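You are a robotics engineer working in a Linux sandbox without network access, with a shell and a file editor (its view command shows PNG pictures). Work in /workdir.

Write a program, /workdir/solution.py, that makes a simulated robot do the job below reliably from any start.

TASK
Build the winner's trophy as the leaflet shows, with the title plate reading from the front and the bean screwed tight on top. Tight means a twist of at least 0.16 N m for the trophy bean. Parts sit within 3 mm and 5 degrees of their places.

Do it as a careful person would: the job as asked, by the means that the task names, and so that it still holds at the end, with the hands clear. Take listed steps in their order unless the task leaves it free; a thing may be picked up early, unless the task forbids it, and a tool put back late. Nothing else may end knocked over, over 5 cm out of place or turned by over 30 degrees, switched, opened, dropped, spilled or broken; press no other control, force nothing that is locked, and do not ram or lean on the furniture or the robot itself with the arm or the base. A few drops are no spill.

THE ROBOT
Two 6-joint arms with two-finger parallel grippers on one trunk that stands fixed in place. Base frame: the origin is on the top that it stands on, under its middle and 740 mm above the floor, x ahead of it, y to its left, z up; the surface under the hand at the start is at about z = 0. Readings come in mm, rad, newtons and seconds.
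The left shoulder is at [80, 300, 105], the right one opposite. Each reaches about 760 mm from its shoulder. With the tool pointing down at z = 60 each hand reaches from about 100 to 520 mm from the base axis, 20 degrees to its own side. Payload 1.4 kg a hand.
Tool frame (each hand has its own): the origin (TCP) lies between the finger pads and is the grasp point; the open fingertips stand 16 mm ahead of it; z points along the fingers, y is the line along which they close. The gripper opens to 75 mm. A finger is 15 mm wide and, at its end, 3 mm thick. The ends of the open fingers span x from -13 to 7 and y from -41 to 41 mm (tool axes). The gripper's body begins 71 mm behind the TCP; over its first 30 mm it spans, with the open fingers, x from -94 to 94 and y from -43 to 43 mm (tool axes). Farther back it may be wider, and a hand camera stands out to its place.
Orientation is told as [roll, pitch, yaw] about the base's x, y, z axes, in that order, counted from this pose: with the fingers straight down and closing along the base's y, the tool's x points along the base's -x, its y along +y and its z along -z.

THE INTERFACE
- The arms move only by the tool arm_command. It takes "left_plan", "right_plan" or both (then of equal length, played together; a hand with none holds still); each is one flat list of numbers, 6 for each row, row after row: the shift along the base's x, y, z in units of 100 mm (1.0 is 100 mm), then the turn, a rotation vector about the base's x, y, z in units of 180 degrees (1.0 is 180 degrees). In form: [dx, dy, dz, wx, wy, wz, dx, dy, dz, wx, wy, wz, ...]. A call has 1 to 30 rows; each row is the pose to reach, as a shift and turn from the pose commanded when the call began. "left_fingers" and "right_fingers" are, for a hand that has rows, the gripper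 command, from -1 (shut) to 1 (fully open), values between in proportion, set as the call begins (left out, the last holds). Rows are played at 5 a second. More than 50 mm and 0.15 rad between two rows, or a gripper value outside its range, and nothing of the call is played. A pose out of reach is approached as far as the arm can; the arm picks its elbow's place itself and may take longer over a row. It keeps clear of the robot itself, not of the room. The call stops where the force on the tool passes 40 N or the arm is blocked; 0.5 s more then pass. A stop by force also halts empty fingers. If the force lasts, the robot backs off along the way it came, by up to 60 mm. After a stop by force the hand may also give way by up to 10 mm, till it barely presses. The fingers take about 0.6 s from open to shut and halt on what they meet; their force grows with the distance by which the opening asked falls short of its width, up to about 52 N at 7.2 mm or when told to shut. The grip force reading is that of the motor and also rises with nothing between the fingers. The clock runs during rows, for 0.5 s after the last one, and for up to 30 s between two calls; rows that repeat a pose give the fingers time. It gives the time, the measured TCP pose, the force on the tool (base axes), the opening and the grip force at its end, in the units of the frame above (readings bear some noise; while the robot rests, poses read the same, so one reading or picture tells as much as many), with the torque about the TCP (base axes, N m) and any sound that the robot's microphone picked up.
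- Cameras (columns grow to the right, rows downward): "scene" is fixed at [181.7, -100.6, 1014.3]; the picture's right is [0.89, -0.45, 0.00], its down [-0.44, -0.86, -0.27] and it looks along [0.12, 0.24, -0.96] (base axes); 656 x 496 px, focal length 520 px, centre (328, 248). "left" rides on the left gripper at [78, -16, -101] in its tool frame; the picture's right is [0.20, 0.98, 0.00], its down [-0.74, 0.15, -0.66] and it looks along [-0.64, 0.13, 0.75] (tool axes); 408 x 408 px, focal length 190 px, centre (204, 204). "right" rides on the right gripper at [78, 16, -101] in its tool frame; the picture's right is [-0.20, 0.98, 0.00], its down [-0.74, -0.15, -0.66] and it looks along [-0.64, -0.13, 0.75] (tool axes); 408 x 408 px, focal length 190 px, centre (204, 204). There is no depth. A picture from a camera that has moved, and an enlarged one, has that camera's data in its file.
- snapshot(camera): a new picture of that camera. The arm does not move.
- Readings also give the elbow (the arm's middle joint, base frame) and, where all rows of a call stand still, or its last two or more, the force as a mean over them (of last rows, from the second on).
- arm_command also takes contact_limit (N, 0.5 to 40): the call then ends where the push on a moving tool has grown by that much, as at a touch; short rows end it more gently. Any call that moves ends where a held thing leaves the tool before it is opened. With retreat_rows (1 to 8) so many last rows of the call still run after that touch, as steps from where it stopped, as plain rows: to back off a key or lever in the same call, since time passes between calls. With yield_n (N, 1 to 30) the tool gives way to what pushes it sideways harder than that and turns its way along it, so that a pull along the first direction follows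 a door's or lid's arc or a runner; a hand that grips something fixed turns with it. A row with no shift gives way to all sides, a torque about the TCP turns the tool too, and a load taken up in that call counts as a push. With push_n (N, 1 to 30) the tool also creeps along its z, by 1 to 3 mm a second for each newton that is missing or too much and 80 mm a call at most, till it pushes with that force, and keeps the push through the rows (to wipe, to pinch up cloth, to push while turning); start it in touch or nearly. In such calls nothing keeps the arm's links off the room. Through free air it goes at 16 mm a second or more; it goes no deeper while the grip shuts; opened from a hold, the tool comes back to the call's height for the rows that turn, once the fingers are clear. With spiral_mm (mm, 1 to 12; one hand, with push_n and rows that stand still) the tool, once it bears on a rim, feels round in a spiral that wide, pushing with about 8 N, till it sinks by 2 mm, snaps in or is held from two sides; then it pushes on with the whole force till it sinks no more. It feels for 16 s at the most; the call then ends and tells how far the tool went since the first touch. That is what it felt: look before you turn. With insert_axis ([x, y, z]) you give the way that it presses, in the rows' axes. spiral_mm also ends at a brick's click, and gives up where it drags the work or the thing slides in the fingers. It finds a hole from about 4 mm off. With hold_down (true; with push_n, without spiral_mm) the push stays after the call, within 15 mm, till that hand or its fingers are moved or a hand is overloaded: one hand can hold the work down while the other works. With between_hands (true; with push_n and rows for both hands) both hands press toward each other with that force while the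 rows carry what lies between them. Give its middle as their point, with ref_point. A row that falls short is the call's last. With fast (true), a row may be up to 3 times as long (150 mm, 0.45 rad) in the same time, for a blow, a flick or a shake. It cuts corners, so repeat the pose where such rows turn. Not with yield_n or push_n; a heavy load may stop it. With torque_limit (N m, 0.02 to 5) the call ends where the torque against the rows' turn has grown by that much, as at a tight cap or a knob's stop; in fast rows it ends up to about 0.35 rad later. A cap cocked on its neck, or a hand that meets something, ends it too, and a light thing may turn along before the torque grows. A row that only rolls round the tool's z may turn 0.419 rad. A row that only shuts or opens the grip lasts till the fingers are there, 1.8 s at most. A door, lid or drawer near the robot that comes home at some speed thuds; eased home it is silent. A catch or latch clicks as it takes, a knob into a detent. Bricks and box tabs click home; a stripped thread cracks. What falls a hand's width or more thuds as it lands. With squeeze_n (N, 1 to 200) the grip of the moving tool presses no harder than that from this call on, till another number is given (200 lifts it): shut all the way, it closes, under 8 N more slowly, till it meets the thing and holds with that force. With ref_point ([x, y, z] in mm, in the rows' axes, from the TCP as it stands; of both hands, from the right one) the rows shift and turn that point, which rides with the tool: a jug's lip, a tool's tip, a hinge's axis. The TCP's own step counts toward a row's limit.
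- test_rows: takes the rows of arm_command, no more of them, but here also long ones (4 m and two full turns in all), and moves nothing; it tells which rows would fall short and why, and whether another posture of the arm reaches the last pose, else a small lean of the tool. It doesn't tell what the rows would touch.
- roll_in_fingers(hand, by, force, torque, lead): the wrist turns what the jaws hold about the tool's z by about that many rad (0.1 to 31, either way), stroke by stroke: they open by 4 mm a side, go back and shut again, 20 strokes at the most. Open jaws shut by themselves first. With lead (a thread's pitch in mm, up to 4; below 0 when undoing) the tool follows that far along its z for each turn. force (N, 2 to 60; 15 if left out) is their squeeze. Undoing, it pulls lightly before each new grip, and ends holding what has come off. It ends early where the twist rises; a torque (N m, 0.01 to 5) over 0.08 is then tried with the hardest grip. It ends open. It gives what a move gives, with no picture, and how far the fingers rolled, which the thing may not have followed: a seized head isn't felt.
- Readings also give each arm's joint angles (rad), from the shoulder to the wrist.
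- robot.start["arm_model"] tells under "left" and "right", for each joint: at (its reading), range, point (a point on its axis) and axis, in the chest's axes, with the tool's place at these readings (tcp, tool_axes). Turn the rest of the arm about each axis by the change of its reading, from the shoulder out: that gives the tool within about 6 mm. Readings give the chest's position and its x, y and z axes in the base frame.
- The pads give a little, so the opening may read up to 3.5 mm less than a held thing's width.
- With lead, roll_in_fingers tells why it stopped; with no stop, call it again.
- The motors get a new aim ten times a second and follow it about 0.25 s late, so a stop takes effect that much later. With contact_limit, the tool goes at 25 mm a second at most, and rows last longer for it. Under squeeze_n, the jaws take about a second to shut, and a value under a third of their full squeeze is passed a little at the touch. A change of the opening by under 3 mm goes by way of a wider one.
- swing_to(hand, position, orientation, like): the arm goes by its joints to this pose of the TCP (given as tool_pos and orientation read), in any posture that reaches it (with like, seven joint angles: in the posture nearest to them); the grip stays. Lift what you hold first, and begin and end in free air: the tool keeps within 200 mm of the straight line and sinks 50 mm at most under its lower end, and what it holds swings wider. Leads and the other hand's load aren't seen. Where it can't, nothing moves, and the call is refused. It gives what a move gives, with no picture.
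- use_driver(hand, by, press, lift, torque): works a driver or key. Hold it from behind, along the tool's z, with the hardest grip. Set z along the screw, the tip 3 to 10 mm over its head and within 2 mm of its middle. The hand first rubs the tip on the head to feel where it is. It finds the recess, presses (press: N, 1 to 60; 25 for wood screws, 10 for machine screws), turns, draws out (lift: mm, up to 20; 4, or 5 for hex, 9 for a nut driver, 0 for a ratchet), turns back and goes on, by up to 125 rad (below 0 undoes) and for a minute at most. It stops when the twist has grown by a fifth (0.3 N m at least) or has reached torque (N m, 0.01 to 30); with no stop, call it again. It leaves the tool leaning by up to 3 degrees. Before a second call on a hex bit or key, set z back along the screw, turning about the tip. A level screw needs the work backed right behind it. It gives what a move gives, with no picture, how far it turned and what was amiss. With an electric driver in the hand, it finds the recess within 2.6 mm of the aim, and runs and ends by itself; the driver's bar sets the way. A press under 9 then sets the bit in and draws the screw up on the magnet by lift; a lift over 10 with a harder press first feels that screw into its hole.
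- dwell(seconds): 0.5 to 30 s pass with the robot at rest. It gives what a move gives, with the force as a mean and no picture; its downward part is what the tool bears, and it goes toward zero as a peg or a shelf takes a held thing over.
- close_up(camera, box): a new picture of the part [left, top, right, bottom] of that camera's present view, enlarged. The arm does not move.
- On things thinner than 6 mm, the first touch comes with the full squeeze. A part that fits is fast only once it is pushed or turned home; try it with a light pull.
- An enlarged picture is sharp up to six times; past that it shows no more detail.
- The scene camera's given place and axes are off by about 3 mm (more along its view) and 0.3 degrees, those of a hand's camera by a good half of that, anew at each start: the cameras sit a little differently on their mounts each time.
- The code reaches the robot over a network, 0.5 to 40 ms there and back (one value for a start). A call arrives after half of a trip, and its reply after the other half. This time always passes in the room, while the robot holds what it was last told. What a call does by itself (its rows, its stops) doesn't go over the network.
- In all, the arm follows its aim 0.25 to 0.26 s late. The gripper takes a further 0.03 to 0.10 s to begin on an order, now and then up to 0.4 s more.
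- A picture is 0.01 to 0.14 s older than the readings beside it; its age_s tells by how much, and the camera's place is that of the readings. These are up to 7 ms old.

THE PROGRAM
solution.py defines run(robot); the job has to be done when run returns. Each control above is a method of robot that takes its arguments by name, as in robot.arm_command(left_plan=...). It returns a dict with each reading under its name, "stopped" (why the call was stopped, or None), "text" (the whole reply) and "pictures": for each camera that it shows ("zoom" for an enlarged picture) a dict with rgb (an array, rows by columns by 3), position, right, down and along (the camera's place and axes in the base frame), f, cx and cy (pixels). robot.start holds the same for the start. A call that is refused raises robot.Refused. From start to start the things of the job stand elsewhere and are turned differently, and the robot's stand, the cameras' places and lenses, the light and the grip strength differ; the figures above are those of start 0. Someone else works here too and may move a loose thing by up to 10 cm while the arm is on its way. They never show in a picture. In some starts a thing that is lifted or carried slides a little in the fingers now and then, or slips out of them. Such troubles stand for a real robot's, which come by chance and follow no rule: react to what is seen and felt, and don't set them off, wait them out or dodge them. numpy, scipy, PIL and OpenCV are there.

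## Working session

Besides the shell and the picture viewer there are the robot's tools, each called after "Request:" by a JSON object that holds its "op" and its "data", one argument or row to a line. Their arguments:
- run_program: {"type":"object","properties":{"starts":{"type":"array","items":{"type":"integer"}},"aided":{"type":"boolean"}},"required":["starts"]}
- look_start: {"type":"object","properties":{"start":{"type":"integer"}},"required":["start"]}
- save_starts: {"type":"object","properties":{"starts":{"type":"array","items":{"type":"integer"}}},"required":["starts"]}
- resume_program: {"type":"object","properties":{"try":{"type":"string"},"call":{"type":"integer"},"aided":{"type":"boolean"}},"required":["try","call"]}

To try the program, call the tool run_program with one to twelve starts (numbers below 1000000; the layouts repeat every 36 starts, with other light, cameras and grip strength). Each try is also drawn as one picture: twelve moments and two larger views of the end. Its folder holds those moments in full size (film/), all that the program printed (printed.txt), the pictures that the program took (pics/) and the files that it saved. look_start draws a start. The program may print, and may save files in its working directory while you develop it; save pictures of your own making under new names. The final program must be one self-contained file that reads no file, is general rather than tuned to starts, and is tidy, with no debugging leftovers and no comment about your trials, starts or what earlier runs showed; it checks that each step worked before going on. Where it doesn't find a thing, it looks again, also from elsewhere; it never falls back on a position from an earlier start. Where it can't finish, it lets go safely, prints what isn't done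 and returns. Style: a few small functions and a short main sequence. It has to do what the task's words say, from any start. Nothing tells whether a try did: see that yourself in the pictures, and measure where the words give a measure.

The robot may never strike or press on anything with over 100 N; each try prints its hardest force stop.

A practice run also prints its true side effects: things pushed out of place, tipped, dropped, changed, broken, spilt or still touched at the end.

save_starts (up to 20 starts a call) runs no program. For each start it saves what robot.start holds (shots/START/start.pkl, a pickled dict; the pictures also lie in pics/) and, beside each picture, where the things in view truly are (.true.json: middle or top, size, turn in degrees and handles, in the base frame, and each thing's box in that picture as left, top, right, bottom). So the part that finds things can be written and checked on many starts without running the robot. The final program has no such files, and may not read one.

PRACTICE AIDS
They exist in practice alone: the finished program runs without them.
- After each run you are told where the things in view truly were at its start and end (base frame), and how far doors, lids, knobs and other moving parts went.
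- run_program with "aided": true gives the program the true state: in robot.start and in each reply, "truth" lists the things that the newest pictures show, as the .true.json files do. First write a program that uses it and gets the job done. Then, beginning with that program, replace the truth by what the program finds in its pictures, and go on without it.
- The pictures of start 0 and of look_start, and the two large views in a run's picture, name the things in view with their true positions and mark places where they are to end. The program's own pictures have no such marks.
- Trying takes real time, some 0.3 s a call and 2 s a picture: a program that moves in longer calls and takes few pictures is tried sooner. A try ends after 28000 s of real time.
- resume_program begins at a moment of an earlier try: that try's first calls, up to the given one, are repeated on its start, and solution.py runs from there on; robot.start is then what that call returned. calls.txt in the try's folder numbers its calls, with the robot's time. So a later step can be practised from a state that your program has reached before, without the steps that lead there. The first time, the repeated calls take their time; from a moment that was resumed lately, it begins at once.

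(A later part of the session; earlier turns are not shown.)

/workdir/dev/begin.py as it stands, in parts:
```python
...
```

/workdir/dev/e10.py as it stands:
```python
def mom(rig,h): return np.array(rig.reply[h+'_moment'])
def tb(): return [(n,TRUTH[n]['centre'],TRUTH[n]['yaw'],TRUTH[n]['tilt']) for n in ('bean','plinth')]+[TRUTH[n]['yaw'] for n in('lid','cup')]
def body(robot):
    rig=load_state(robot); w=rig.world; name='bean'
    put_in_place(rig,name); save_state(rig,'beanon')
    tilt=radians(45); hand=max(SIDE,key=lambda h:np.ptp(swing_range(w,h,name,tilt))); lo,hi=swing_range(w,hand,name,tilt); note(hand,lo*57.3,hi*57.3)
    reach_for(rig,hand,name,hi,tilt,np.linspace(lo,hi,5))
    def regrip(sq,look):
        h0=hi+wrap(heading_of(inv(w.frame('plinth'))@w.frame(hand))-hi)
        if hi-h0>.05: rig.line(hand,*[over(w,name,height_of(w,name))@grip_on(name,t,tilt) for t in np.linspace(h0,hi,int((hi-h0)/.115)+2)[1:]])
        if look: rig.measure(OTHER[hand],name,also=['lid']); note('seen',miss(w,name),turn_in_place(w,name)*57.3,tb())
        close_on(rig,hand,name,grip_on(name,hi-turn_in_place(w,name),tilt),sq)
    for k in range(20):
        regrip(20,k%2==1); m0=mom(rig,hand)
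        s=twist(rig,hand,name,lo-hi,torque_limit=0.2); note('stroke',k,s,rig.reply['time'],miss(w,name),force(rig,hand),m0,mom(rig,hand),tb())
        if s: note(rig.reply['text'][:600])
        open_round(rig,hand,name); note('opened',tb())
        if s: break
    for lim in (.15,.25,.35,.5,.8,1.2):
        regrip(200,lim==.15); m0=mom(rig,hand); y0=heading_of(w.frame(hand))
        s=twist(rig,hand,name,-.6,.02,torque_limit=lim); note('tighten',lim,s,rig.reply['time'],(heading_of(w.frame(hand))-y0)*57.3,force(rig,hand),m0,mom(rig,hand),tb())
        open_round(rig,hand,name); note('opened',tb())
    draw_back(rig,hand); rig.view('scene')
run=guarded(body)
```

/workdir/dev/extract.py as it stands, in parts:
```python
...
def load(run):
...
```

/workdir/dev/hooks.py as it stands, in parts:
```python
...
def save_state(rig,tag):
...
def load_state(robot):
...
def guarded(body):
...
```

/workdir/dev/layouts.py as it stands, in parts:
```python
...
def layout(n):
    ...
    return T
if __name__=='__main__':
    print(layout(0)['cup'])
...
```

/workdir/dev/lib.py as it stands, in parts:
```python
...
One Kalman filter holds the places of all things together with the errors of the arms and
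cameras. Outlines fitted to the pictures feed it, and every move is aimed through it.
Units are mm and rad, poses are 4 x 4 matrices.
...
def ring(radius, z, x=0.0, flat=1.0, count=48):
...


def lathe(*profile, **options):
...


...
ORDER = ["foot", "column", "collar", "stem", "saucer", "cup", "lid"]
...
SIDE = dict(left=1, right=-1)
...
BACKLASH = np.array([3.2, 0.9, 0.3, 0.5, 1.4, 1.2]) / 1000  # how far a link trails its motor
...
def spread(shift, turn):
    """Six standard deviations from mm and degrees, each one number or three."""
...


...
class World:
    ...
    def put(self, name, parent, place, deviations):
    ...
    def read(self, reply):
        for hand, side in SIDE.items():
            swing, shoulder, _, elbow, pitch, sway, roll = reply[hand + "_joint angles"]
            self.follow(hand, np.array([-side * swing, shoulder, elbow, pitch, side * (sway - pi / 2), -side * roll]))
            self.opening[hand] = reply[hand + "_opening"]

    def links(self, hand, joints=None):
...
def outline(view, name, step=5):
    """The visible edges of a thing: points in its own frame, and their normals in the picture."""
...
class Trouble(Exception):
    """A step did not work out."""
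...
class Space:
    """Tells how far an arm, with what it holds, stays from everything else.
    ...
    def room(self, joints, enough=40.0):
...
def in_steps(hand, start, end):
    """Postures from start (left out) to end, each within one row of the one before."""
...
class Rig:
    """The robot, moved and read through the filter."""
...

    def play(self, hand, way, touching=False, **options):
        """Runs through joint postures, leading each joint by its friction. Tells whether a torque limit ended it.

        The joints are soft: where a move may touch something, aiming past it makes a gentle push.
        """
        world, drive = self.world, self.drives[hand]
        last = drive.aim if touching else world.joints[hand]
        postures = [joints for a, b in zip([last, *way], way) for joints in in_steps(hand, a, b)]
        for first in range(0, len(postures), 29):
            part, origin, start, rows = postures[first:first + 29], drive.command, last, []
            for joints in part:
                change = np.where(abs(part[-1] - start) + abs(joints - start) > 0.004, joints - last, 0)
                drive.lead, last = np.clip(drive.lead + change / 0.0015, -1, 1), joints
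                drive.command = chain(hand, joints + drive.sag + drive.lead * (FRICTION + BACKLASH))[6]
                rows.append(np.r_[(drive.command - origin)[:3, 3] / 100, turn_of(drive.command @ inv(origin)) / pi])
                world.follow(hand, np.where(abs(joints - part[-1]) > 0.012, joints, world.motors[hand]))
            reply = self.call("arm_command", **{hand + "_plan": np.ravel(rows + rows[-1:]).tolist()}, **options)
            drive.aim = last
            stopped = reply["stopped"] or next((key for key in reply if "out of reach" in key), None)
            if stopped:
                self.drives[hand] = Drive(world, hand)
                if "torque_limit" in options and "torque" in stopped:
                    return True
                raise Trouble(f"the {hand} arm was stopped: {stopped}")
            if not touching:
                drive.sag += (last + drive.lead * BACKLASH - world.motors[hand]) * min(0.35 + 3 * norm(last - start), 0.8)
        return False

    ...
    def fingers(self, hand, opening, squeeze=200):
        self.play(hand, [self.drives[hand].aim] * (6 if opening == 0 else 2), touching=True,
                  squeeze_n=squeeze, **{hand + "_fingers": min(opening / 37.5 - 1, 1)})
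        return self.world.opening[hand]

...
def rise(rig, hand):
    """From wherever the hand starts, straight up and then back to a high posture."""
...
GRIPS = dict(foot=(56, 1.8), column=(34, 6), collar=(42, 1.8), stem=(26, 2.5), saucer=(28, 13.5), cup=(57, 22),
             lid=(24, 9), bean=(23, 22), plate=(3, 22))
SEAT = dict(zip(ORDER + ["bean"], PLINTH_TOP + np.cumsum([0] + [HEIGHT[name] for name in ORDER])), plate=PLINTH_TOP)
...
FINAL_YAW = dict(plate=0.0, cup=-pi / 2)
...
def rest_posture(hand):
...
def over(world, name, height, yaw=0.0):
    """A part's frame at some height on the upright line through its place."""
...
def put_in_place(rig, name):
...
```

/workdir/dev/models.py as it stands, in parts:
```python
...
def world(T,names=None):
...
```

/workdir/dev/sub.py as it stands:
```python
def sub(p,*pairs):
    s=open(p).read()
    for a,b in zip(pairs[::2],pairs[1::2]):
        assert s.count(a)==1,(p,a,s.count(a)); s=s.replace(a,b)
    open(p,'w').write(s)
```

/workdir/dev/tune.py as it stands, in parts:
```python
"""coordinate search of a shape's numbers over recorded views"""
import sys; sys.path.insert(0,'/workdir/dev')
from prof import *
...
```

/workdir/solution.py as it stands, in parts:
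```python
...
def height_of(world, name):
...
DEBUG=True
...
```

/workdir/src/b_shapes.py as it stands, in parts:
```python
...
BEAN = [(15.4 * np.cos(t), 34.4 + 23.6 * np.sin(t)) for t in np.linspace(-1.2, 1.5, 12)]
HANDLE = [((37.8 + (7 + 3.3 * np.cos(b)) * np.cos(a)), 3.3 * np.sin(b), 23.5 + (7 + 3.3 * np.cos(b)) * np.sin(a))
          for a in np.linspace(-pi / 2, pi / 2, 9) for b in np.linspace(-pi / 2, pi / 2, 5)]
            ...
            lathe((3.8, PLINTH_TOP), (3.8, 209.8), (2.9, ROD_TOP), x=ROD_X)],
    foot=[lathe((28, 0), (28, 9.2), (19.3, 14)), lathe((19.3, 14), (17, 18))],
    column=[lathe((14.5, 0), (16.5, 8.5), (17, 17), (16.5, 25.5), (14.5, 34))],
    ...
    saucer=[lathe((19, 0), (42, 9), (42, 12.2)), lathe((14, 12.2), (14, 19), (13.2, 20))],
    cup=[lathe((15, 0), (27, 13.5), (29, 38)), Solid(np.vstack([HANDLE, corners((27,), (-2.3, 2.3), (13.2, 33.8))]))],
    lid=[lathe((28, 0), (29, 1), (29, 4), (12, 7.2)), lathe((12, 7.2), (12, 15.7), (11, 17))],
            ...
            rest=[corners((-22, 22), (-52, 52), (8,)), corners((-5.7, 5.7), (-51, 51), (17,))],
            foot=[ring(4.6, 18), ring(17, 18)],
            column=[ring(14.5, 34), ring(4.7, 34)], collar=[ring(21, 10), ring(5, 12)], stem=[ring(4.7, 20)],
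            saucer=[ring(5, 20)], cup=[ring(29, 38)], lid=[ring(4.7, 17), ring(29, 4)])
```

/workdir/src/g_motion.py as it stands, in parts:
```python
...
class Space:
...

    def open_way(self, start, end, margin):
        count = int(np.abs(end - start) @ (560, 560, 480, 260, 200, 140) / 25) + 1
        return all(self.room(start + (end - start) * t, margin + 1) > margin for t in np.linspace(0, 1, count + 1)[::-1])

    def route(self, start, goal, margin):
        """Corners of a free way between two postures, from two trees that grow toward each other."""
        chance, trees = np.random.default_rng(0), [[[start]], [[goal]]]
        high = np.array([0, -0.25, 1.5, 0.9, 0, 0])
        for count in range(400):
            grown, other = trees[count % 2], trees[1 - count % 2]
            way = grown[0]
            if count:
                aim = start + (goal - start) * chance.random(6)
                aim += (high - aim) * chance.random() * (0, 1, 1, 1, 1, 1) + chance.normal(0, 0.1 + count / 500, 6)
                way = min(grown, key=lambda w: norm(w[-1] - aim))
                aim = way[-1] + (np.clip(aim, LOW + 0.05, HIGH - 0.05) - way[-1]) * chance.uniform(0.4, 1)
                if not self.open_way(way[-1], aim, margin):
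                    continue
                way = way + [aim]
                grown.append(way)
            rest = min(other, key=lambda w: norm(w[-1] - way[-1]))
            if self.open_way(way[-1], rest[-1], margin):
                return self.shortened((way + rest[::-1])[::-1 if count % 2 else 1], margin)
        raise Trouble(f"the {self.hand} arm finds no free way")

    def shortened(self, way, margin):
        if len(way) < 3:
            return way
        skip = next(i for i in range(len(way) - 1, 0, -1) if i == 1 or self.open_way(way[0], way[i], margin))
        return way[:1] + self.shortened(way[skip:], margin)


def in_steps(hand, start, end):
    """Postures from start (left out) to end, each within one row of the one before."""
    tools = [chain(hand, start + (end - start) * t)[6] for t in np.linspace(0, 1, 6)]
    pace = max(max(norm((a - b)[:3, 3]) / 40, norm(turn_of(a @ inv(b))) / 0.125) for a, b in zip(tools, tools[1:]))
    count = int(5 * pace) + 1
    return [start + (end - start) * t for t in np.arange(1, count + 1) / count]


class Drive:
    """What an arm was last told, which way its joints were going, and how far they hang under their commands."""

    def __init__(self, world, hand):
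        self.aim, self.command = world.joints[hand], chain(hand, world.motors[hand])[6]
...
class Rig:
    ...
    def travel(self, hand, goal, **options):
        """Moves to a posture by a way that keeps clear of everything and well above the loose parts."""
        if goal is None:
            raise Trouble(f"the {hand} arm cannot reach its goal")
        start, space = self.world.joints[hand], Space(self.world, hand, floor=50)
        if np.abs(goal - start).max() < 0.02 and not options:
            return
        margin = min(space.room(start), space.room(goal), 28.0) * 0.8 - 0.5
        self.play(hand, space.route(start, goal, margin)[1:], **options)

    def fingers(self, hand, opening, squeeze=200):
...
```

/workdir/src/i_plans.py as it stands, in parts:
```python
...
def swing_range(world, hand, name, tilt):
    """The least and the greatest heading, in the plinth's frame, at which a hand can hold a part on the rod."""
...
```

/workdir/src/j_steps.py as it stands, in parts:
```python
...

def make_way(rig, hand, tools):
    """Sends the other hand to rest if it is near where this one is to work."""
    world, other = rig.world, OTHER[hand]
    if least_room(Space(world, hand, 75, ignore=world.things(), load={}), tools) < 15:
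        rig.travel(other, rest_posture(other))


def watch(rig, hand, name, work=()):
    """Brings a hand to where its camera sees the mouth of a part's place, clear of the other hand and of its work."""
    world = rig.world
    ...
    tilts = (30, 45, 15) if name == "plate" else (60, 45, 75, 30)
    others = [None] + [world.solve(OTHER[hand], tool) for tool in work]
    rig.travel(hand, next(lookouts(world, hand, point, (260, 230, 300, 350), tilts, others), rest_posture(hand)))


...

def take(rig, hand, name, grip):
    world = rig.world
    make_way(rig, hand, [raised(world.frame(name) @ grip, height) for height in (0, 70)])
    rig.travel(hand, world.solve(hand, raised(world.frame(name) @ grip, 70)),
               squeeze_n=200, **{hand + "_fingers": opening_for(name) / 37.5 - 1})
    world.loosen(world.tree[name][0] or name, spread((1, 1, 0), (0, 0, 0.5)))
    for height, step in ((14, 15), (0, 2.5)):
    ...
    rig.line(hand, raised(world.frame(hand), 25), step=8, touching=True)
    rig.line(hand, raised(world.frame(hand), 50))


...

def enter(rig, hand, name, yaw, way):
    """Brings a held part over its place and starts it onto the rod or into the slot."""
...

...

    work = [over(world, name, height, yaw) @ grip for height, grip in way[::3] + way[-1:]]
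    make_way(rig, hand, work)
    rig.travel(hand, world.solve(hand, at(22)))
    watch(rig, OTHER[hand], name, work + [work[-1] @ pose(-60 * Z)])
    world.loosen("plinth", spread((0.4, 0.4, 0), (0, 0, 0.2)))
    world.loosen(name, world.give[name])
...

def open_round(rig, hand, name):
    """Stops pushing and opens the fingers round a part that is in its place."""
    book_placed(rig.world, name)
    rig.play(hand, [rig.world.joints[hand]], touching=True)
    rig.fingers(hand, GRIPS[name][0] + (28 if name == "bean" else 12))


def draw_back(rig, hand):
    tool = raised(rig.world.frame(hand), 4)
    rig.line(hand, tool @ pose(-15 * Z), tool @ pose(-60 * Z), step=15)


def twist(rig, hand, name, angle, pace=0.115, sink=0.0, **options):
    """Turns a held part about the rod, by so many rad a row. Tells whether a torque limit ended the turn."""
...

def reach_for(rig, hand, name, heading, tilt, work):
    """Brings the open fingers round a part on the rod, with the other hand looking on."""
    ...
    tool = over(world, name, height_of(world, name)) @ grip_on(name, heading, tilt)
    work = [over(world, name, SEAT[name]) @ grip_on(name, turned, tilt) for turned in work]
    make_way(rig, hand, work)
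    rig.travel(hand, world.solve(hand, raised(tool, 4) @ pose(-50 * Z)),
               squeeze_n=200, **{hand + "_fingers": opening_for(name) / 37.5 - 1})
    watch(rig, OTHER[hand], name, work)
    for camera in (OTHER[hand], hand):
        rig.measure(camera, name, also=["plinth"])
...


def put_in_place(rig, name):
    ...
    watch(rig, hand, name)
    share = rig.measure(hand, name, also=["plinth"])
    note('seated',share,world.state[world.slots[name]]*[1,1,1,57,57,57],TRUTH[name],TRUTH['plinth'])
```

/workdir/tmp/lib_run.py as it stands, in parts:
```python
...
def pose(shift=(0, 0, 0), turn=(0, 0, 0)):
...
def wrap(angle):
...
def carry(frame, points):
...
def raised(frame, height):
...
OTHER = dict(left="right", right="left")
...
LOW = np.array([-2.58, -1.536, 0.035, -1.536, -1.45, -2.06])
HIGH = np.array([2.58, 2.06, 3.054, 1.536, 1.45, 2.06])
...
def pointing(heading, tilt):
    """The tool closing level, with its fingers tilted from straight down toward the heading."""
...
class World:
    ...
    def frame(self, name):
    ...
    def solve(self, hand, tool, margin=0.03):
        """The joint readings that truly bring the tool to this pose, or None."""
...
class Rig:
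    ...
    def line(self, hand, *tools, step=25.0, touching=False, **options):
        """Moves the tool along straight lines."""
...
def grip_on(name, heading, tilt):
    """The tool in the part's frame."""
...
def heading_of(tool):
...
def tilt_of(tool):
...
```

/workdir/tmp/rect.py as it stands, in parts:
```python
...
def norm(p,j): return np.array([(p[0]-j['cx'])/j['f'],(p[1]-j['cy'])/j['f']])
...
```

```bash
cd /workdir && cat runs/025_start7/notes.txt | cut -c1-200 | tail -22; cat tmp/tune1.txt tmp/tune2.txt | grep -E "cup|foot|saucer|old"; python - <<'EOF'
import sys; sys.path.insert(0,'dev')
from sub import sub
sub('src/j_steps.py','''def draw_back(rig, hand):
    tool = raised(rig.world.frame(hand), 4)
    rig.line(hand, tool @ pose(-15 * Z), tool @ pose(-60 * Z), step=15)
''','''def standoff(world, hand, tool):
    """A pose behind this one, along the fingers or, where the wrist would run out, flatter."""
    behind = [pose(carry(pointing(heading_of(tool), tilt), -60 * Z)) @ raised(tool, 3)
              for tilt in np.linspace(tilt_of(tool), pi / 2, 6)]
    return next((pose_ for pose_ in behind if world.solve(hand, pose_) is not None), behind[0])


def draw_back(rig, hand):
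    rig.line(hand, standoff(rig.world, hand, rig.world.frame(hand)), step=12)
''',"world.solve(hand, raised(tool, 4) @ pose(-50 * Z)),","world.solve(hand, standoff(world, hand, tool)),")
EOF
dev/build.sh dev/hooks.py dev/begin.py dev/state.py dev/e10.py
```

```text
[252] RESUMED 359.7 [np.float64(0.0), np.float64(0.0)]
[252] ===== bean right tilt 35 ends 0.0 yaw -93
[254]    fit right bean share 0.74 side 1.2 depth 0.8 (d 173 f 593)
[256]    fit right bean share 0.83 side 0.2 depth -0.3 (d 142 f 681)
[258] closed bean 20.3 [ 0.04  0.03 -0.02] [-0.11 -0.09 -0.28] [ 0.77 -0.31  1.63]
[262]    fit left plinth share 0.68 side 2.6 depth -0.4 (d 362 f 892)
[262]    fit left lid share 0.88 side 1.7 depth 0.1 (d 267 f 892)
[262]    fit left bean share 0.97 side 4.3 depth 0.8 (d 256 f 892)
[263]    fit right plinth share 0.95 side 0.2 depth 0.2 (d 329 f 559)
[263]    fit right lid share 0.85 side 0.7 depth -0.3 (d 177 f 559)
[263]    fit right bean share 0.92 side 0.6 depth -0.2 (d 133 f 559)
[263] seen [ 0.23 -4.93 26.77] sd [0.53 0.65 0.55] in hand [ 1.42 -0.06  2.94 -0.5   1.   -2.24]
[266]    fit left plinth share 0.75 side 0.2 depth -0.0 (d 362 f 903)
[266]    fit left lid share 0.87 side 0.1 depth -0.0 (d 267 f 903)
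[266]    fit left bean share 0.93 side 0.8 depth 0.0 (d 254 f 903)
[267]    fit right lid share 0.90 side 0.2 depth -0.2 (d 157 f 518)
[267]    fit right bean share 0.93 side 0.1 depth -0.0 (d 133 f 518)
[267] seen [-0.33  0.98  4.27] sd [0.31 0.38 0.3 ] in hand [ 1.59 -0.04  3.07 -0.46  1.22 -1.98]
[268] at -4 [-0.25  1.38 -1.6 ] [2.4 2.5 3. ]
[269] pushed [-0.3   1.48 -2.66] [2.2 1.8 4.7]
old 0.8690180541841315
old 0.7624722056637494
cup 0.8 [15.8 27.  13.5 29.  36.2  7.   3.3 23.5 26.5 37.3] 0.805
cup 0.5 [15.8 27.  13.5 29.5 36.2  7.   3.3 23.5 26.5 37.3] 0.81
cup 0.3 [15.8 27.  13.2 29.5 36.2  7.   3.3 23.5 26.8 37.3] 0.823
cup 0.3 [15.8 27.  13.2 29.5 36.2  7.   3.3 23.5 26.8 37.3] 0.823
old 0.7258662660428937
old 0.7012258167511765
old 0.8679623673716852
saucer 0.8 [19.  42.   9.  12.2 14.  19.  13.2  5.  12.2] 0.942
saucer 0.5 [19.  42.   9.  12.2 14.  19.  13.2  5.  12.2] 0.942
saucer 0.3 [19.  42.   9.  12.2 14.  19.  13.2  5.  12.2] 0.942
saucer 0.3 [19.  42.   9.  12.2 14.  19.  13.2  5.  12.2] 0.942
```

Request:
{"op": "resume_program", "data": {
  "try": "022_start7",
  "call": 252,
  "aided": true
}}

```text
start 7: the program ran to its end; ended at 396 s after 21 calls; force stops 0; side effects: none; picture: runs/026_start7/film.png
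truly, at the start (base frame, mm): title plate middle [377.0, 216.0, 26.0], turned -114.0 degrees; trophy foot middle [176.0, -218.0, 9.0], turned 23.0 degrees; trophy column middle [127.0, -123.0, 17.0], turned 46.0 degrees; trophy collar middle [438.0, -124.0, 6.0], turned -103.0 degrees; trophy stem middle [227.0, 171.0, 10.0], turned -156.0 degrees; trophy saucer middle [142.0, -15.0, 10.0], turned -56.0 degrees; trophy cup middle [430.0, 41.0, 19.0], turned -57.0 degrees; trophy lid middle [157.0, -496.0, 9.0], turned -1.0 degrees; trophy bean middle [333.0, -289.0, 29.0], turned 165.0 degrees; plate rest middle [377.0, 216.0, 9.0], turned -114.0 degrees; trophy plinth middle [290.0, 0.0, 105.0], turned -90.0 degrees; leaflet middle [635.0, 0.0, 133.0], turned -90.0 degrees
truly, at the end (base frame, mm): title plate middle [240.0, -1.0, 60.0], turned -90.0 degrees; trophy foot middle [302.0, 1.0, 51.0], turned 69.0 degrees; trophy column middle [301.0, 0.0, 77.0], turned 11.0 degrees; trophy collar middle [302.0, 0.0, 100.0], turned -79.0 degrees; trophy stem middle [302.0, 0.0, 116.0], turned 146.0 degrees; trophy saucer middle [302.0, 1.0, 136.0], turned -86.0 degrees; trophy cup middle [302.0, -9.0, 165.0], turned -90.0 degrees; trophy lid middle [302.0, -1.0, 192.0], turned 65.0 degrees; trophy bean middle [302.0, 0.0, 234.0], turned -171.0 degrees; trophy plinth middle [290.0, 0.0, 105.0], turned -90.0 degrees; plate rest middle [375.0, 217.0, 9.0], turned -114.0 degrees; leaflet middle [635.0, 0.0, 133.0], turned -90.0 degrees
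Traceback (most recent call last):
  File "solution.py", line 1106, in put_in_place
    watch(rig, hand, name)
    ~~~~~^^^^^^^^^^^^^^^^^
  File "solution.py", line 956, in watch
    rig.travel(hand, next(lookouts(world, hand, point, (260, 230, 300, 350), tilts, others), rest_posture(hand)))
    ~~~~~~~~~~^^^^^^^^^^^^^^^^^^^^^^^^^^^^^^^^^^^^^^^^^^^^^^^^^^^^^^^^^^^^^^^^^^^^^^^^^^^^^^^^^^^^^^^^^^^^^^^^^^^
  File "solution.py", line 694, in travel
    self.play(hand, space.route(start, goal, margin)[1:], **options)
                    ~~~~~~~~~~~^^^^^^^^^^^^^^^^^^^^^
  File "solution.py", line 606, in route
    raise Trouble(f"the {self.hand} arm finds no free way")
<run_path>.Trouble: the right arm finds no free way
```

```bash
cd /workdir && cat > dev/dry.py <<'EOF'
"""kinematic dry run of solution.py's steps: python dev/dry.py N [N ...]"""
import sys,pickle,time,os,glob,traceback; sys.path.insert(0,'/workdir/dev')
import numpy as np
from layouts import layout
np.set_printoptions(precision=2,suppress=True,linewidth=170)
G={}; exec(compile(open('/workdir/dev/lib.py').read(),'/workdir/dev/lib.py','exec'),G); globals().update({k:v for k,v in G.items() if not k.startswith('__')})
VERB=os.environ.get('V'); EV=[]
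G.update(note=lambda *a: print(*a) if VERB else None,force=lambda *a:0,TRUTH=type('D',(dict,),{'__missing__':lambda s,k:0})(),DEBUG=False)
def fit(view,name,needed=.6):
    return .9 if len(outline(view,name)[0])>=12 else None
G['fit']=fit
class Dry:
    class Refused(Exception): pass
    def __init__(s,n):
        s.start=pickle.load(open(f'/workdir/shots/{n}/start.pkl','rb')); s.r={k:v for k,v in s.start.items() if k!='pictures'}; s.t=0; s.pics=0; s.turn=0; s.calls=0; s.worst=(99,)
    def arm_command(s,**k):
        h='left' if 'left_plan' in k else 'right'; rig=s.rig; w=rig.world; rows=np.reshape(k[h+'_plan'],(-1,6)); assert len(rows)<=30; s.t+=len(rows)*.2+.5; s.calls+=1
        q=rig.drives[h].aim+rig.drives[h].lead*BACKLASH; d=SIDE[h]; s.r[h+'_joint angles']=[-d*q[0],q[1],0,q[2],q[3],d*q[4]+pi/2,-d*q[5]]
        if h+'_fingers' in k:
            o=(k[h+'_fingers']+1)*37.5
            if o==0:
                n=min((n for n in GRIPS if n in w.tree),key=lambda n:norm(carry(w.frame(n),(0,0,GRIPS[n][1]+8))-w.frame(h)[:3,3])); o=GRIPS[n][0]-1
            s.r[h+'_opening']=o
        s.r['stopped']=None
        if 'torque_limit' in k:
            if w.tree['bean'][0]==h:
                p,F=w.tree['bean']; gap=height_of(w,'bean')-SEAT['bean']
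                if gap<.1: s.r['stopped']='torque'
                else: w.tree['bean']=(p,F@pose(-min(gap,.02*len(rows))*Z))
        return dict(s.r,**{h+'_moment':[0,0,0]})
    def snapshot(s,camera): s.pics+=1; return dict(pictures={camera:s.start['pictures'][camera]})
    def close_up(s,camera,box):
        p=s.start['pictures'][camera]; k=p['rgb'].shape[1]/(box[2]-box[0]); s.pics+=1
        return dict(pictures={'zoom':dict(p,f=p['f']*k,cx=(p['cx']-box[0])*k,cy=(p['cy']-box[1])*k)})
def put_truth(w,T,sp=spread((1,1,.1),(.1,.1,1))):
    for n,t in T.items():
        yaw=radians(t['yaw']+(90 if n in('plinth','plate','rest','leaflet') else 0)); F=pose([*t['centre'][:2],8 if n=='plate' else 0],yaw*Z)
        w.put(n,None,F@pose(-10*X) if n=='cup' else F,sp)
    if 'rest' in T: w.put('plate','rest',pose(8*Z),spread((.3,.7,.2),(.1,1,.2)))
_m=Rig.measure
def measure(s,cam,name,*a,**k):
    r=_m(s,cam,name,*a,**k)
    if r is None and not (name=='plinth' and CUR[0] in('lid','bean')): EV.append('blind:%s/%s/%s'%(CUR[0],cam[0],name))
    return r
Rig.measure=measure; CUR=['']
_p=Rig.play
def play(s,hand,way,*a,**k):
    w=s.world
    if not k.get('touching') and not a and sys._getframe(1).f_code.co_name=='travel':
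        sp=Space(w,hand,floor=0); m=min(sp.room(j) for x,y in zip([w.joints[hand],*way],way) for j in in_steps(hand,x,y))
        if m<6: EV.append('tight:%s/%.0f'%(CUR[0],m))
    return _p(s,hand,way,*a,**k)
Rig.play=play
def setup(n):
    r=Dry(n); rig=r.rig=Rig(r); w=rig.world; put_truth(w,layout(n))
    for h in SIDE: rise(rig,h)
    return r,rig
if __name__=='__main__':
  for n in map(int,sys.argv[1:]):
    t0=time.time(); EV.clear(); r,rig=setup(n); w=rig.world
    for name in ['plate']+ORDER+['bean']:
        CUR[0]=name
        try:
            if name not in w.tree: raise Trouble('unknown')
            G.get('do_part',put_in_place)(rig,name)
        except Exception as e:
            tb=traceback.extract_tb(e.__traceback__); EV.append('FAIL:%s:%s@%s'%(name,e,'>'.join(f.name for f in tb[1:5])))
            if VERB: traceback.print_exc()
            w.put(name,'plinth',inv(w.frame('plinth'))@over(w,name,SEAT[name],FINAL_YAW.get(name,0)),spread(1,1))
            for h in SIDE: rig.play(h,[rest_posture(h)])
    print(n,'sim %.0fs calls %d pics %d cpu %.0fs'%(r.t,r.calls,r.pics,time.time()-t0),' '.join(dict.fromkeys(EV)),flush=True)
EOF
cat > dev/dryall.sh <<'EOF'
#!/bin/bash
cd /workdir; export OMP_NUM_THREADS=1; cat src/[a-z]_*.py > dev/lib.py
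python dev/dry.py $(seq 0 2 35) > tmp/d0.txt 2>&1 & python dev/dry.py $(seq 1 2 35) > tmp/d1.txt 2>&1; wait; cat tmp/d0.txt tmp/d1.txt | sort -n
EOF
chmod +x dev/dryall.sh; cat tmp/tune1.txt | tail -5; time python dev/dry.py 7 0
```

```text
start 0.8647086060169878
foot 0.8 [28.   9.2 19.3 14.  17.   5.4 26.7] 0.891
foot 0.5 [28.   9.7 19.3 14.  17.   4.9 27.2] 0.93
foot 0.3 [28.   9.7 19.3 14.  17.   4.9 27.2] 0.93
foot 0.3 [28.   9.7 19.3 14.  17.   4.9 27.2] 0.93
7 sim 314s calls 168 pics 76 cpu 25s blind:foot/l/foot blind:column/r/column FAIL:bean:the right arm finds no free way@put_in_place>watch>travel>route
0 sim 314s calls 171 pics 76 cpu 29s blind:foot/l/foot blind:column/l/column FAIL:bean:the right arm finds no free way@put_in_place>watch>travel>route
real	0m54.612s
user	0m54.425s
sys	0m0.058s
```

```bash
cd /workdir && python - <<'EOF'
import sys; sys.path.insert(0,'dev')
from sub import sub
sub('src/b_shapes.py',"foot=[lathe((28, 0), (28, 9.2), (19.3, 14))","foot=[lathe((27.2, 0), (28, 0.6), (28, 9.7), (19.3, 14))","ring(4.6, 18)","ring(4.9, 18)",
"((37.8 + (7 +","((36.6 + (7 +","cup=[lathe((15, 0), (27, 13.5), (29, 38))","cup=[lathe((15.8, 0), (27, 13.2), (29.3, 37.3), (28.6, 38))","cup=[ring(29, 38)]","cup=[ring(28.6, 38), ring(26.8, 38)]")
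EOF
cat src/[a-z]_*.py > dev/lib.py; cat > tmp/t.py <<'EOF'
import sys; sys.path.insert(0,'dev')
from dry import *
r,rig=setup(7); w=rig.world
for name in ['plate']+ORDER: w.put(name,'plinth',inv(w.frame('plinth'))@over(w,name,SEAT[name],FINAL_YAW.get(name,0)),spread(1,1))
_r=Space.route
def route(s,a,b,m):
    try: return _r(s,a,b,m)
    except Trouble:
        print(a,b,m,np.array([round(s.room(a+(b-a)*t),1) for t in np.linspace(0,1,25)]),w.links(s.hand,a)[6][:3,3],w.links(s.hand,b)[6][:3,3]); raise
Space.route=route
import cProfile,pstats
try: put_in_place(rig,'bean')
except Trouble as e: print(e)
r,rig=setup(7); cProfile.run("for n in ('plate','foot','column'): put_in_place(rig,n)",'tmp/prof'); pstats.Stats('tmp/prof').sort_stats('cumtime').print_stats(22)
EOF
python tmp/t.py | cut -c1-150
```

```text
[ 1.17  0.17  1.13  1.5  -0.53  0.98] [ 0.96 -0.65  1.9   0.83 -0.06  0.03] -16.595737775436362 [-20.1 -15.9 -11.   -3.6   3.9  11.5  19.1  26.7  36.5
the right arm finds no free way
Wed Dec 23 01:08:59 2026    tmp/prof

         5466545 function calls (5462108 primitive calls) in 8.483 seconds

   Ordered by: cumulative time
   List reduced from 272 to 22 due to restriction <22>

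   ncalls  tottime  percall  cumtime  percall filename:lineno(function)
        1    0.000    0.000    8.483    8.483 {built-in method builtins.exec}
        1    0.000    0.000    8.483    8.483 <string>:1(<module>)
        3    0.000    0.000    8.483    2.828 /workdir/dev/lib.py:1093(put_in_place)
     1822    0.024    0.000    5.229    0.003 /workdir/dev/lib.py:574(room)
        3    0.001    0.000    4.685    1.562 /workdir/dev/lib.py:993(enter)
       13    0.001    0.000    4.387    0.337 /workdir/dev/lib.py:686(travel)
     7288    0.797    0.000    4.151    0.001 /workdir/dev/lib.py:102(clearance)
       12    0.000    0.000    3.636    0.303 /workdir/tmp/t.py:6(route)
       12    0.005    0.000    3.636    0.303 /workdir/dev/lib.py:587(route)
      104    0.003    0.000    3.626    0.035 /workdir/dev/lib.py:583(open_way)
      104    0.001    0.000    3.619    0.035 {built-in method builtins.all}
     1396    0.010    0.000    3.619    0.003 /workdir/dev/lib.py:585(<genexpr>)
     5009    0.263    0.000    2.250    0.000 /workdir/dev/lib.py:211(true_chain)
     4973    0.013    0.000    2.245    0.000 /workdir/dev/lib.py:306(links)
    11863    0.575    0.000    1.994    0.000 /workdir/dev/lib.py:186(chain)
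   112101    0.473    0.000    1.809    0.000 /workdir/dev/lib.py:22(pose)
      312    0.002    0.000    1.697    0.005 /workdir/dev/lib.py:801(least_room)
        3    0.000    0.000    1.670    0.557 /workdir/dev/lib.py:870(best_plan)
        6    0.000    0.000    1.615    0.269 /workdir/dev/lib.py:950(watch)
1948/1354    0.002    0.000    1.390    0.001 {built-in method builtins.min}
      624    0.024    0.000    1.347    0.002 /workdir/dev/lib.py:353(solve)
```

```bash
cd /workdir && python - <<'EOF'
import sys; sys.path.insert(0,'dev')
from sub import sub
s=open('src/g_motion.py').read()
a=s.index('    def open_way('); b=s.index('def in_steps(')
s=s[:a]+'''    def route(self, start, goal, margin):
        """Corners of a free way between two postures, from two trees that grow toward each other. None if it fails.

        The way keeps the margin, except close to an end that has less room itself.
        """
        ends = [(end, self.room(end) - 2) for end in (start, goal)]

        def free(joints):
            needed = min(margin, *(room + 1.5 * margin * norm(joints - end) for end, room in ends))
            return self.room(joints, needed + 1) > needed

        def open_way(a, b):
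            count = int(np.abs(b - a) @ (560, 560, 480, 260, 200, 140) / 30) + 1
            return all(free(a + (b - a) * t) for t in np.random.default_rng(0).permutation(count + 1) / count)

        def shortened(way):
            if len(way) < 3:
                return way
            skip = next(i for i in range(len(way) - 1, 0, -1) if i == 1 or open_way(way[0], way[i]))
            return way[:1] + shortened(way[skip:])

        chance, trees = np.random.default_rng(0), [[[start]], [[goal]]]
        high = np.array([0, -0.25, 1.5, 0.9, 0, 0])
        for count in range(250):
            grown, other = trees[count % 2], trees[1 - count % 2]
            way = grown[0]
            if count:
                aim = start + (goal - start) * chance.random(6)
                aim += (high - aim) * chance.random() * (0, 1, 1, 1, 1, 1) + chance.normal(0, 0.1 + count / 400, 6)
                way = min(grown, key=lambda w: norm(w[-1] - aim))
                aim = way[-1] + (np.clip(aim, LOW + 0.05, HIGH - 0.05) - way[-1]) * chance.uniform(0.3, 1)
                if not open_way(way[-1], aim):
                    continue
                way = way + [aim]
                grown.append(way)
            rest = min(other, key=lambda w: norm(w[-1] - way[-1]))
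            if open_way(way[-1], rest[-1]):
                return shortened((way + rest[::-1])[::-1 if count % 2 else 1])
        return None


'''+s[b:]
open('src/g_motion.py','w').write(s)
sub('src/g_motion.py','''        margin = min(space.room(start), space.room(goal), 28.0) * 0.8 - 0.5
        self.play(hand, space.route(start, goal, margin)[1:], **options)
''','''        way = space.route(start, goal, 24.0) or space.route(start, goal, 12.0)
        if way is None:
            raise Trouble(f"the {hand} arm finds no free way")
        self.play(hand, way[1:], **options)
''')
sub('src/j_steps.py',"def enter(rig, hand, name, yaw, way):","def enter(rig, hand, name, yaw, work):",
'''    work = [over(world, name, height, yaw) @ grip for height, grip in way[::3] + way[-1:]]
    make_way''','''    make_way''',"    watch(rig, OTHER[hand], name, work + [work[-1] @ pose(-60 * Z)])\n","    watch(rig, OTHER[hand], name, work)\n",
'''    take(rig, hand, name, grip)
    enter(rig, hand, name, yaw, way)
    if name == "bean":
        tool = inv(world.frame("plinth")) @ world.frame(hand)
        twist(rig, hand, name, wrap(swing_range(world, hand, name, tilt_of(tool))[0] + 0.05 - heading_of(tool)), 0.06, 8)
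''','''    work = [over(world, name, height, yaw) @ held for height, held in way[::3] + way[-1:]]
    if name == "bean":
        stroke = wrap(swing_range(world, hand, name, tilt_of(grip))[0] + 0.06 - yaw - heading_of(grip))
        work += [over(world, name, SEAT[name], yaw + share * stroke) @ grip for share in (0.35, 0.7, 1)]
    take(rig, hand, name, grip)
    enter(rig, hand, name, yaw, work + [standoff(world, hand, work[-1])])
    if name == "bean":
        twist(rig, hand, name, stroke, 0.06, 8)
''','''    watch(rig, hand, name)
    share = rig.measure(hand, name, also=["plinth"])
''','''    share = rig.measure(hand, name, also=["plinth"])
''','''    work = [over(world, name, SEAT[name]) @ grip_on(name, turned, tilt) for turned in work]
''','''    work = [over(world, name, SEAT[name]) @ grip_on(name, turned, tilt) for turned in work]
    work += [standoff(world, hand, end) for end in (work[0], work[-1])]
''','''    others = [None] + [world.solve(OTHER[hand], tool) for tool in work]
''','''    others = [None] + [world.solve(OTHER[hand], tool, -0.2) for tool in work]
''')
EOF
dev/dryall.sh
```

```text
0 sim 333s calls 171 pics 79 cpu 18s blind:foot/l/foot
1 sim 313s calls 152 pics 69 cpu 15s FAIL:foot:unknown@ FAIL:bean:the right arm cannot reach along its way@put_in_place>draw_back>line
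2 sim 302s calls 164 pics 79 cpu 17s blind:foot/l/foot
3 sim 333s calls 170 pics 78 cpu 20s blind:foot/r/foot FAIL:bean:the right arm cannot reach along its way@put_in_place>draw_back>line
4 sim 338s calls 172 pics 79 cpu 24s 
5 sim 343s calls 170 pics 79 cpu 20s 
6 sim 345s calls 163 pics 71 cpu 27s blind:foot/l/foot FAIL:lid:the left arm cannot reach along its way@put_in_place>take>line FAIL:bean:the left arm cannot reach along its way@put_in_place>draw_back>line
7 sim 332s calls 169 pics 79 cpu 17s 
8 sim 308s calls 154 pics 72 cpu 14s FAIL:bean:unknown@
9 sim 336s calls 169 pics 79 cpu 17s blind:foot/l/foot
10 sim 340s calls 169 pics 79 cpu 17s 
11 sim 348s calls 170 pics 78 cpu 21s FAIL:bean:the right arm cannot reach along its way@put_in_place>draw_back>line
12 sim 340s calls 170 pics 79 cpu 14s 
13 sim 340s calls 171 pics 79 cpu 12s blind:foot/l/foot
14 sim 295s calls 151 pics 70 cpu 15s FAIL:lid:no hand can take the lid@put_in_place>best_plan
15 sim 337s calls 171 pics 79 cpu 17s 
16 sim 338s calls 170 pics 79 cpu 18s tight:collar/2
17 sim 353s calls 172 pics 79 cpu 17s 
18 sim 341s calls 170 pics 79 cpu 14s 
19 sim 332s calls 169 pics 79 cpu 15s 
20 sim 335s calls 169 pics 75 cpu 18s blind:plate/r/plinth blind:foot/r/foot FAIL:bean:the right arm cannot reach along its way@put_in_place>draw_back>line
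21 sim 323s calls 167 pics 79 cpu 16s 
22 sim 240s calls 115 pics 54 cpu 12s FAIL:foot:no hand can take the foot@put_in_place>best_plan FAIL:stem:unknown@ FAIL:bean:list index out of range@put_in_place
23 sim 339s calls 172 pics 79 cpu 16s blind:foot/r/foot
24 sim 336s calls 171 pics 79 cpu 15s 
25 sim 334s calls 171 pics 79 cpu 16s blind:foot/l/foot
26 sim 341s calls 169 pics 79 cpu 20s blind:foot/r/foot
27 sim 339s calls 171 pics 79 cpu 20s 
28 sim 348s calls 172 pics 79 cpu 22s 
29 sim 309s calls 156 pics 72 cpu 14s blind:foot/l/foot FAIL:bean:list index out of range@put_in_place
30 sim 368s calls 173 pics 78 cpu 33s blind:foot/l/foot FAIL:bean:the left arm cannot reach along its way@put_in_place>draw_back>line
31 sim 301s calls 154 pics 70 cpu 18s blind:foot/l/foot FAIL:saucer:no hand can take the saucer@put_in_place>best_plan
32 sim 332s calls 169 pics 79 cpu 16s 
33 sim 326s calls 169 pics 79 cpu 19s blind:foot/r/foot
34 sim 334s calls 169 pics 79 cpu 16s 
35 sim 356s calls 173 pics 75 cpu 23s blind:plate/r/plinth blind:foot/r/foot FAIL:bean:the right arm cannot reach along its way@put_in_place>draw_back>line
```

```bash
cd /workdir && python - <<'EOF'
import sys; sys.path.insert(0,'dev')
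from sub import sub
sub('src/j_steps.py','''def reach_for(''','''def swing_round(rig, hand, heading):
    """Takes the open fingers round the bean to another heading."""
    world = rig.world
    tool, line = inv(world.frame("plinth")) @ world.frame(hand), over(world, "bean", height_of(world, "bean"))
    angle = wrap(heading_of(tool) - heading)
    turns = np.linspace(angle, 0, int(abs(angle) / 0.115) + 2)[1:]
    rig.line(hand, *[line @ grip_on("bean", heading + turn, tilt_of(tool)) for turn in turns])


def reach_for(''','''    open_round(rig, hand, name)
    draw_back(rig, hand)
''','''    open_round(rig, hand, name)
    if name == "bean":
        swing_round(rig, hand, yaw + heading_of(grip) + stroke / 2)
    draw_back(rig, hand)
''','''        work += [over(world, name, SEAT[name], yaw + share * stroke) @ grip for share in (0.35, 0.7, 1)]
''','''        work += [over(world, name, SEAT[name], yaw + share * stroke) @ grip for share in (1, 0.75, 0.25, 0.5)]
''',"raised(world.frame(hand), 50))","raised(world.frame(hand), 45))")
sub('dev/e10.py',"reach_for(rig,hand,name,hi,tilt,np.linspace(lo,hi,5))","reach_for(rig,hand,name,(lo+hi)/2,tilt,np.linspace(lo,hi,5))",
'''        h0=hi+wrap(heading_of(inv(w.frame('plinth'))@w.frame(hand))-hi)
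        if hi-h0>.05: rig.line(hand,*[over(w,name,height_of(w,name))@grip_on(name,t,tilt) for t in np.linspace(h0,hi,int((hi-h0)/.115)+2)[1:]])
''','''        swing_round(rig,hand,hi)
''',"    draw_back(rig,hand); rig.view","    swing_round(rig,hand,(lo+hi)/2); draw_back(rig,hand); rig.view")
sub('src/j_steps.py',"    work += [standoff(world, hand, end) for end in (work[0], work[-1])]\n","    work.append(standoff(world, hand, tool))\n")
EOF
dev/build.sh dev/hooks.py dev/begin.py dev/state.py dev/e10.py
cat > tmp/t.py <<'EOF'
import sys; sys.path.insert(0,'dev')
from dry import *
r,rig=setup(7); w=rig.world
for name in ['plate']+ORDER: w.put(name,'plinth',inv(w.frame('plinth'))@over(w,name,SEAT[name],FINAL_YAW.get(name,0)),spread(1,1))
src=open('dev/e10.py').read().replace('run=guarded(body)','').replace("rig=load_state(robot)","rig=robot").replace("save_state(rig,'beanon')","pass").replace("def tb(): return","def tb(): return 0 and").replace("rig.reply['time']","0").replace("rig.reply['text'][:600]","0")
exec(src,G); G['body'](rig); print(r.t,EV)
EOF
python tmp/t.py
```

```text
373.50000000000017 ['blind:/r/plinth']
```

Request:
{"op": "resume_program", "data": {
  "try": "022_start7",
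  "call": 252,
  "aided": true
}}

```text
start 7: the program ran to its end; ended at 685 s after 134 calls; force stops 0; side effects: none; picture: runs/027_start7/film.png
truly, at the start (base frame, mm): title plate middle [377.0, 216.0, 26.0], turned -114.0 degrees; trophy foot middle [176.0, -218.0, 9.0], turned 23.0 degrees; trophy column middle [127.0, -123.0, 17.0], turned 46.0 degrees; trophy collar middle [438.0, -124.0, 6.0], turned -103.0 degrees; trophy stem middle [227.0, 171.0, 10.0], turned -156.0 degrees; trophy saucer middle [142.0, -15.0, 10.0], turned -56.0 degrees; trophy cup middle [430.0, 41.0, 19.0], turned -57.0 degrees; trophy lid middle [157.0, -496.0, 9.0], turned -1.0 degrees; trophy bean middle [333.0, -289.0, 29.0], turned 165.0 degrees; plate rest middle [377.0, 216.0, 9.0], turned -114.0 degrees; trophy plinth middle [290.0, 0.0, 105.0], turned -90.0 degrees; leaflet middle [635.0, 0.0, 133.0], turned -90.0 degrees
truly, at the end (base frame, mm): title plate middle [248.0, 25.0, 60.0], turned -105.0 degrees; trophy foot middle [308.0, 10.0, 51.0], turned 53.0 degrees; trophy column middle [307.0, 10.0, 77.0], turned -5.0 degrees; trophy collar middle [308.0, 10.0, 100.0], turned -95.0 degrees; trophy stem middle [308.0, 9.0, 116.0], turned 130.0 degrees; trophy saucer middle [308.0, 10.0, 136.0], turned -102.0 degrees; trophy cup middle [305.0, 1.0, 165.0], turned -107.0 degrees; trophy lid middle [308.0, 9.0, 192.0], turned 48.0 degrees; trophy bean middle [308.0, 10.0, 230.0], turned 176.0 degrees; trophy plinth middle [296.0, 13.0, 105.0], turned -105.0 degrees; plate rest middle [375.0, 217.0, 9.0], turned -114.0 degrees; leaflet middle [635.0, 0.0, 133.0], turned -90.0 degrees
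```

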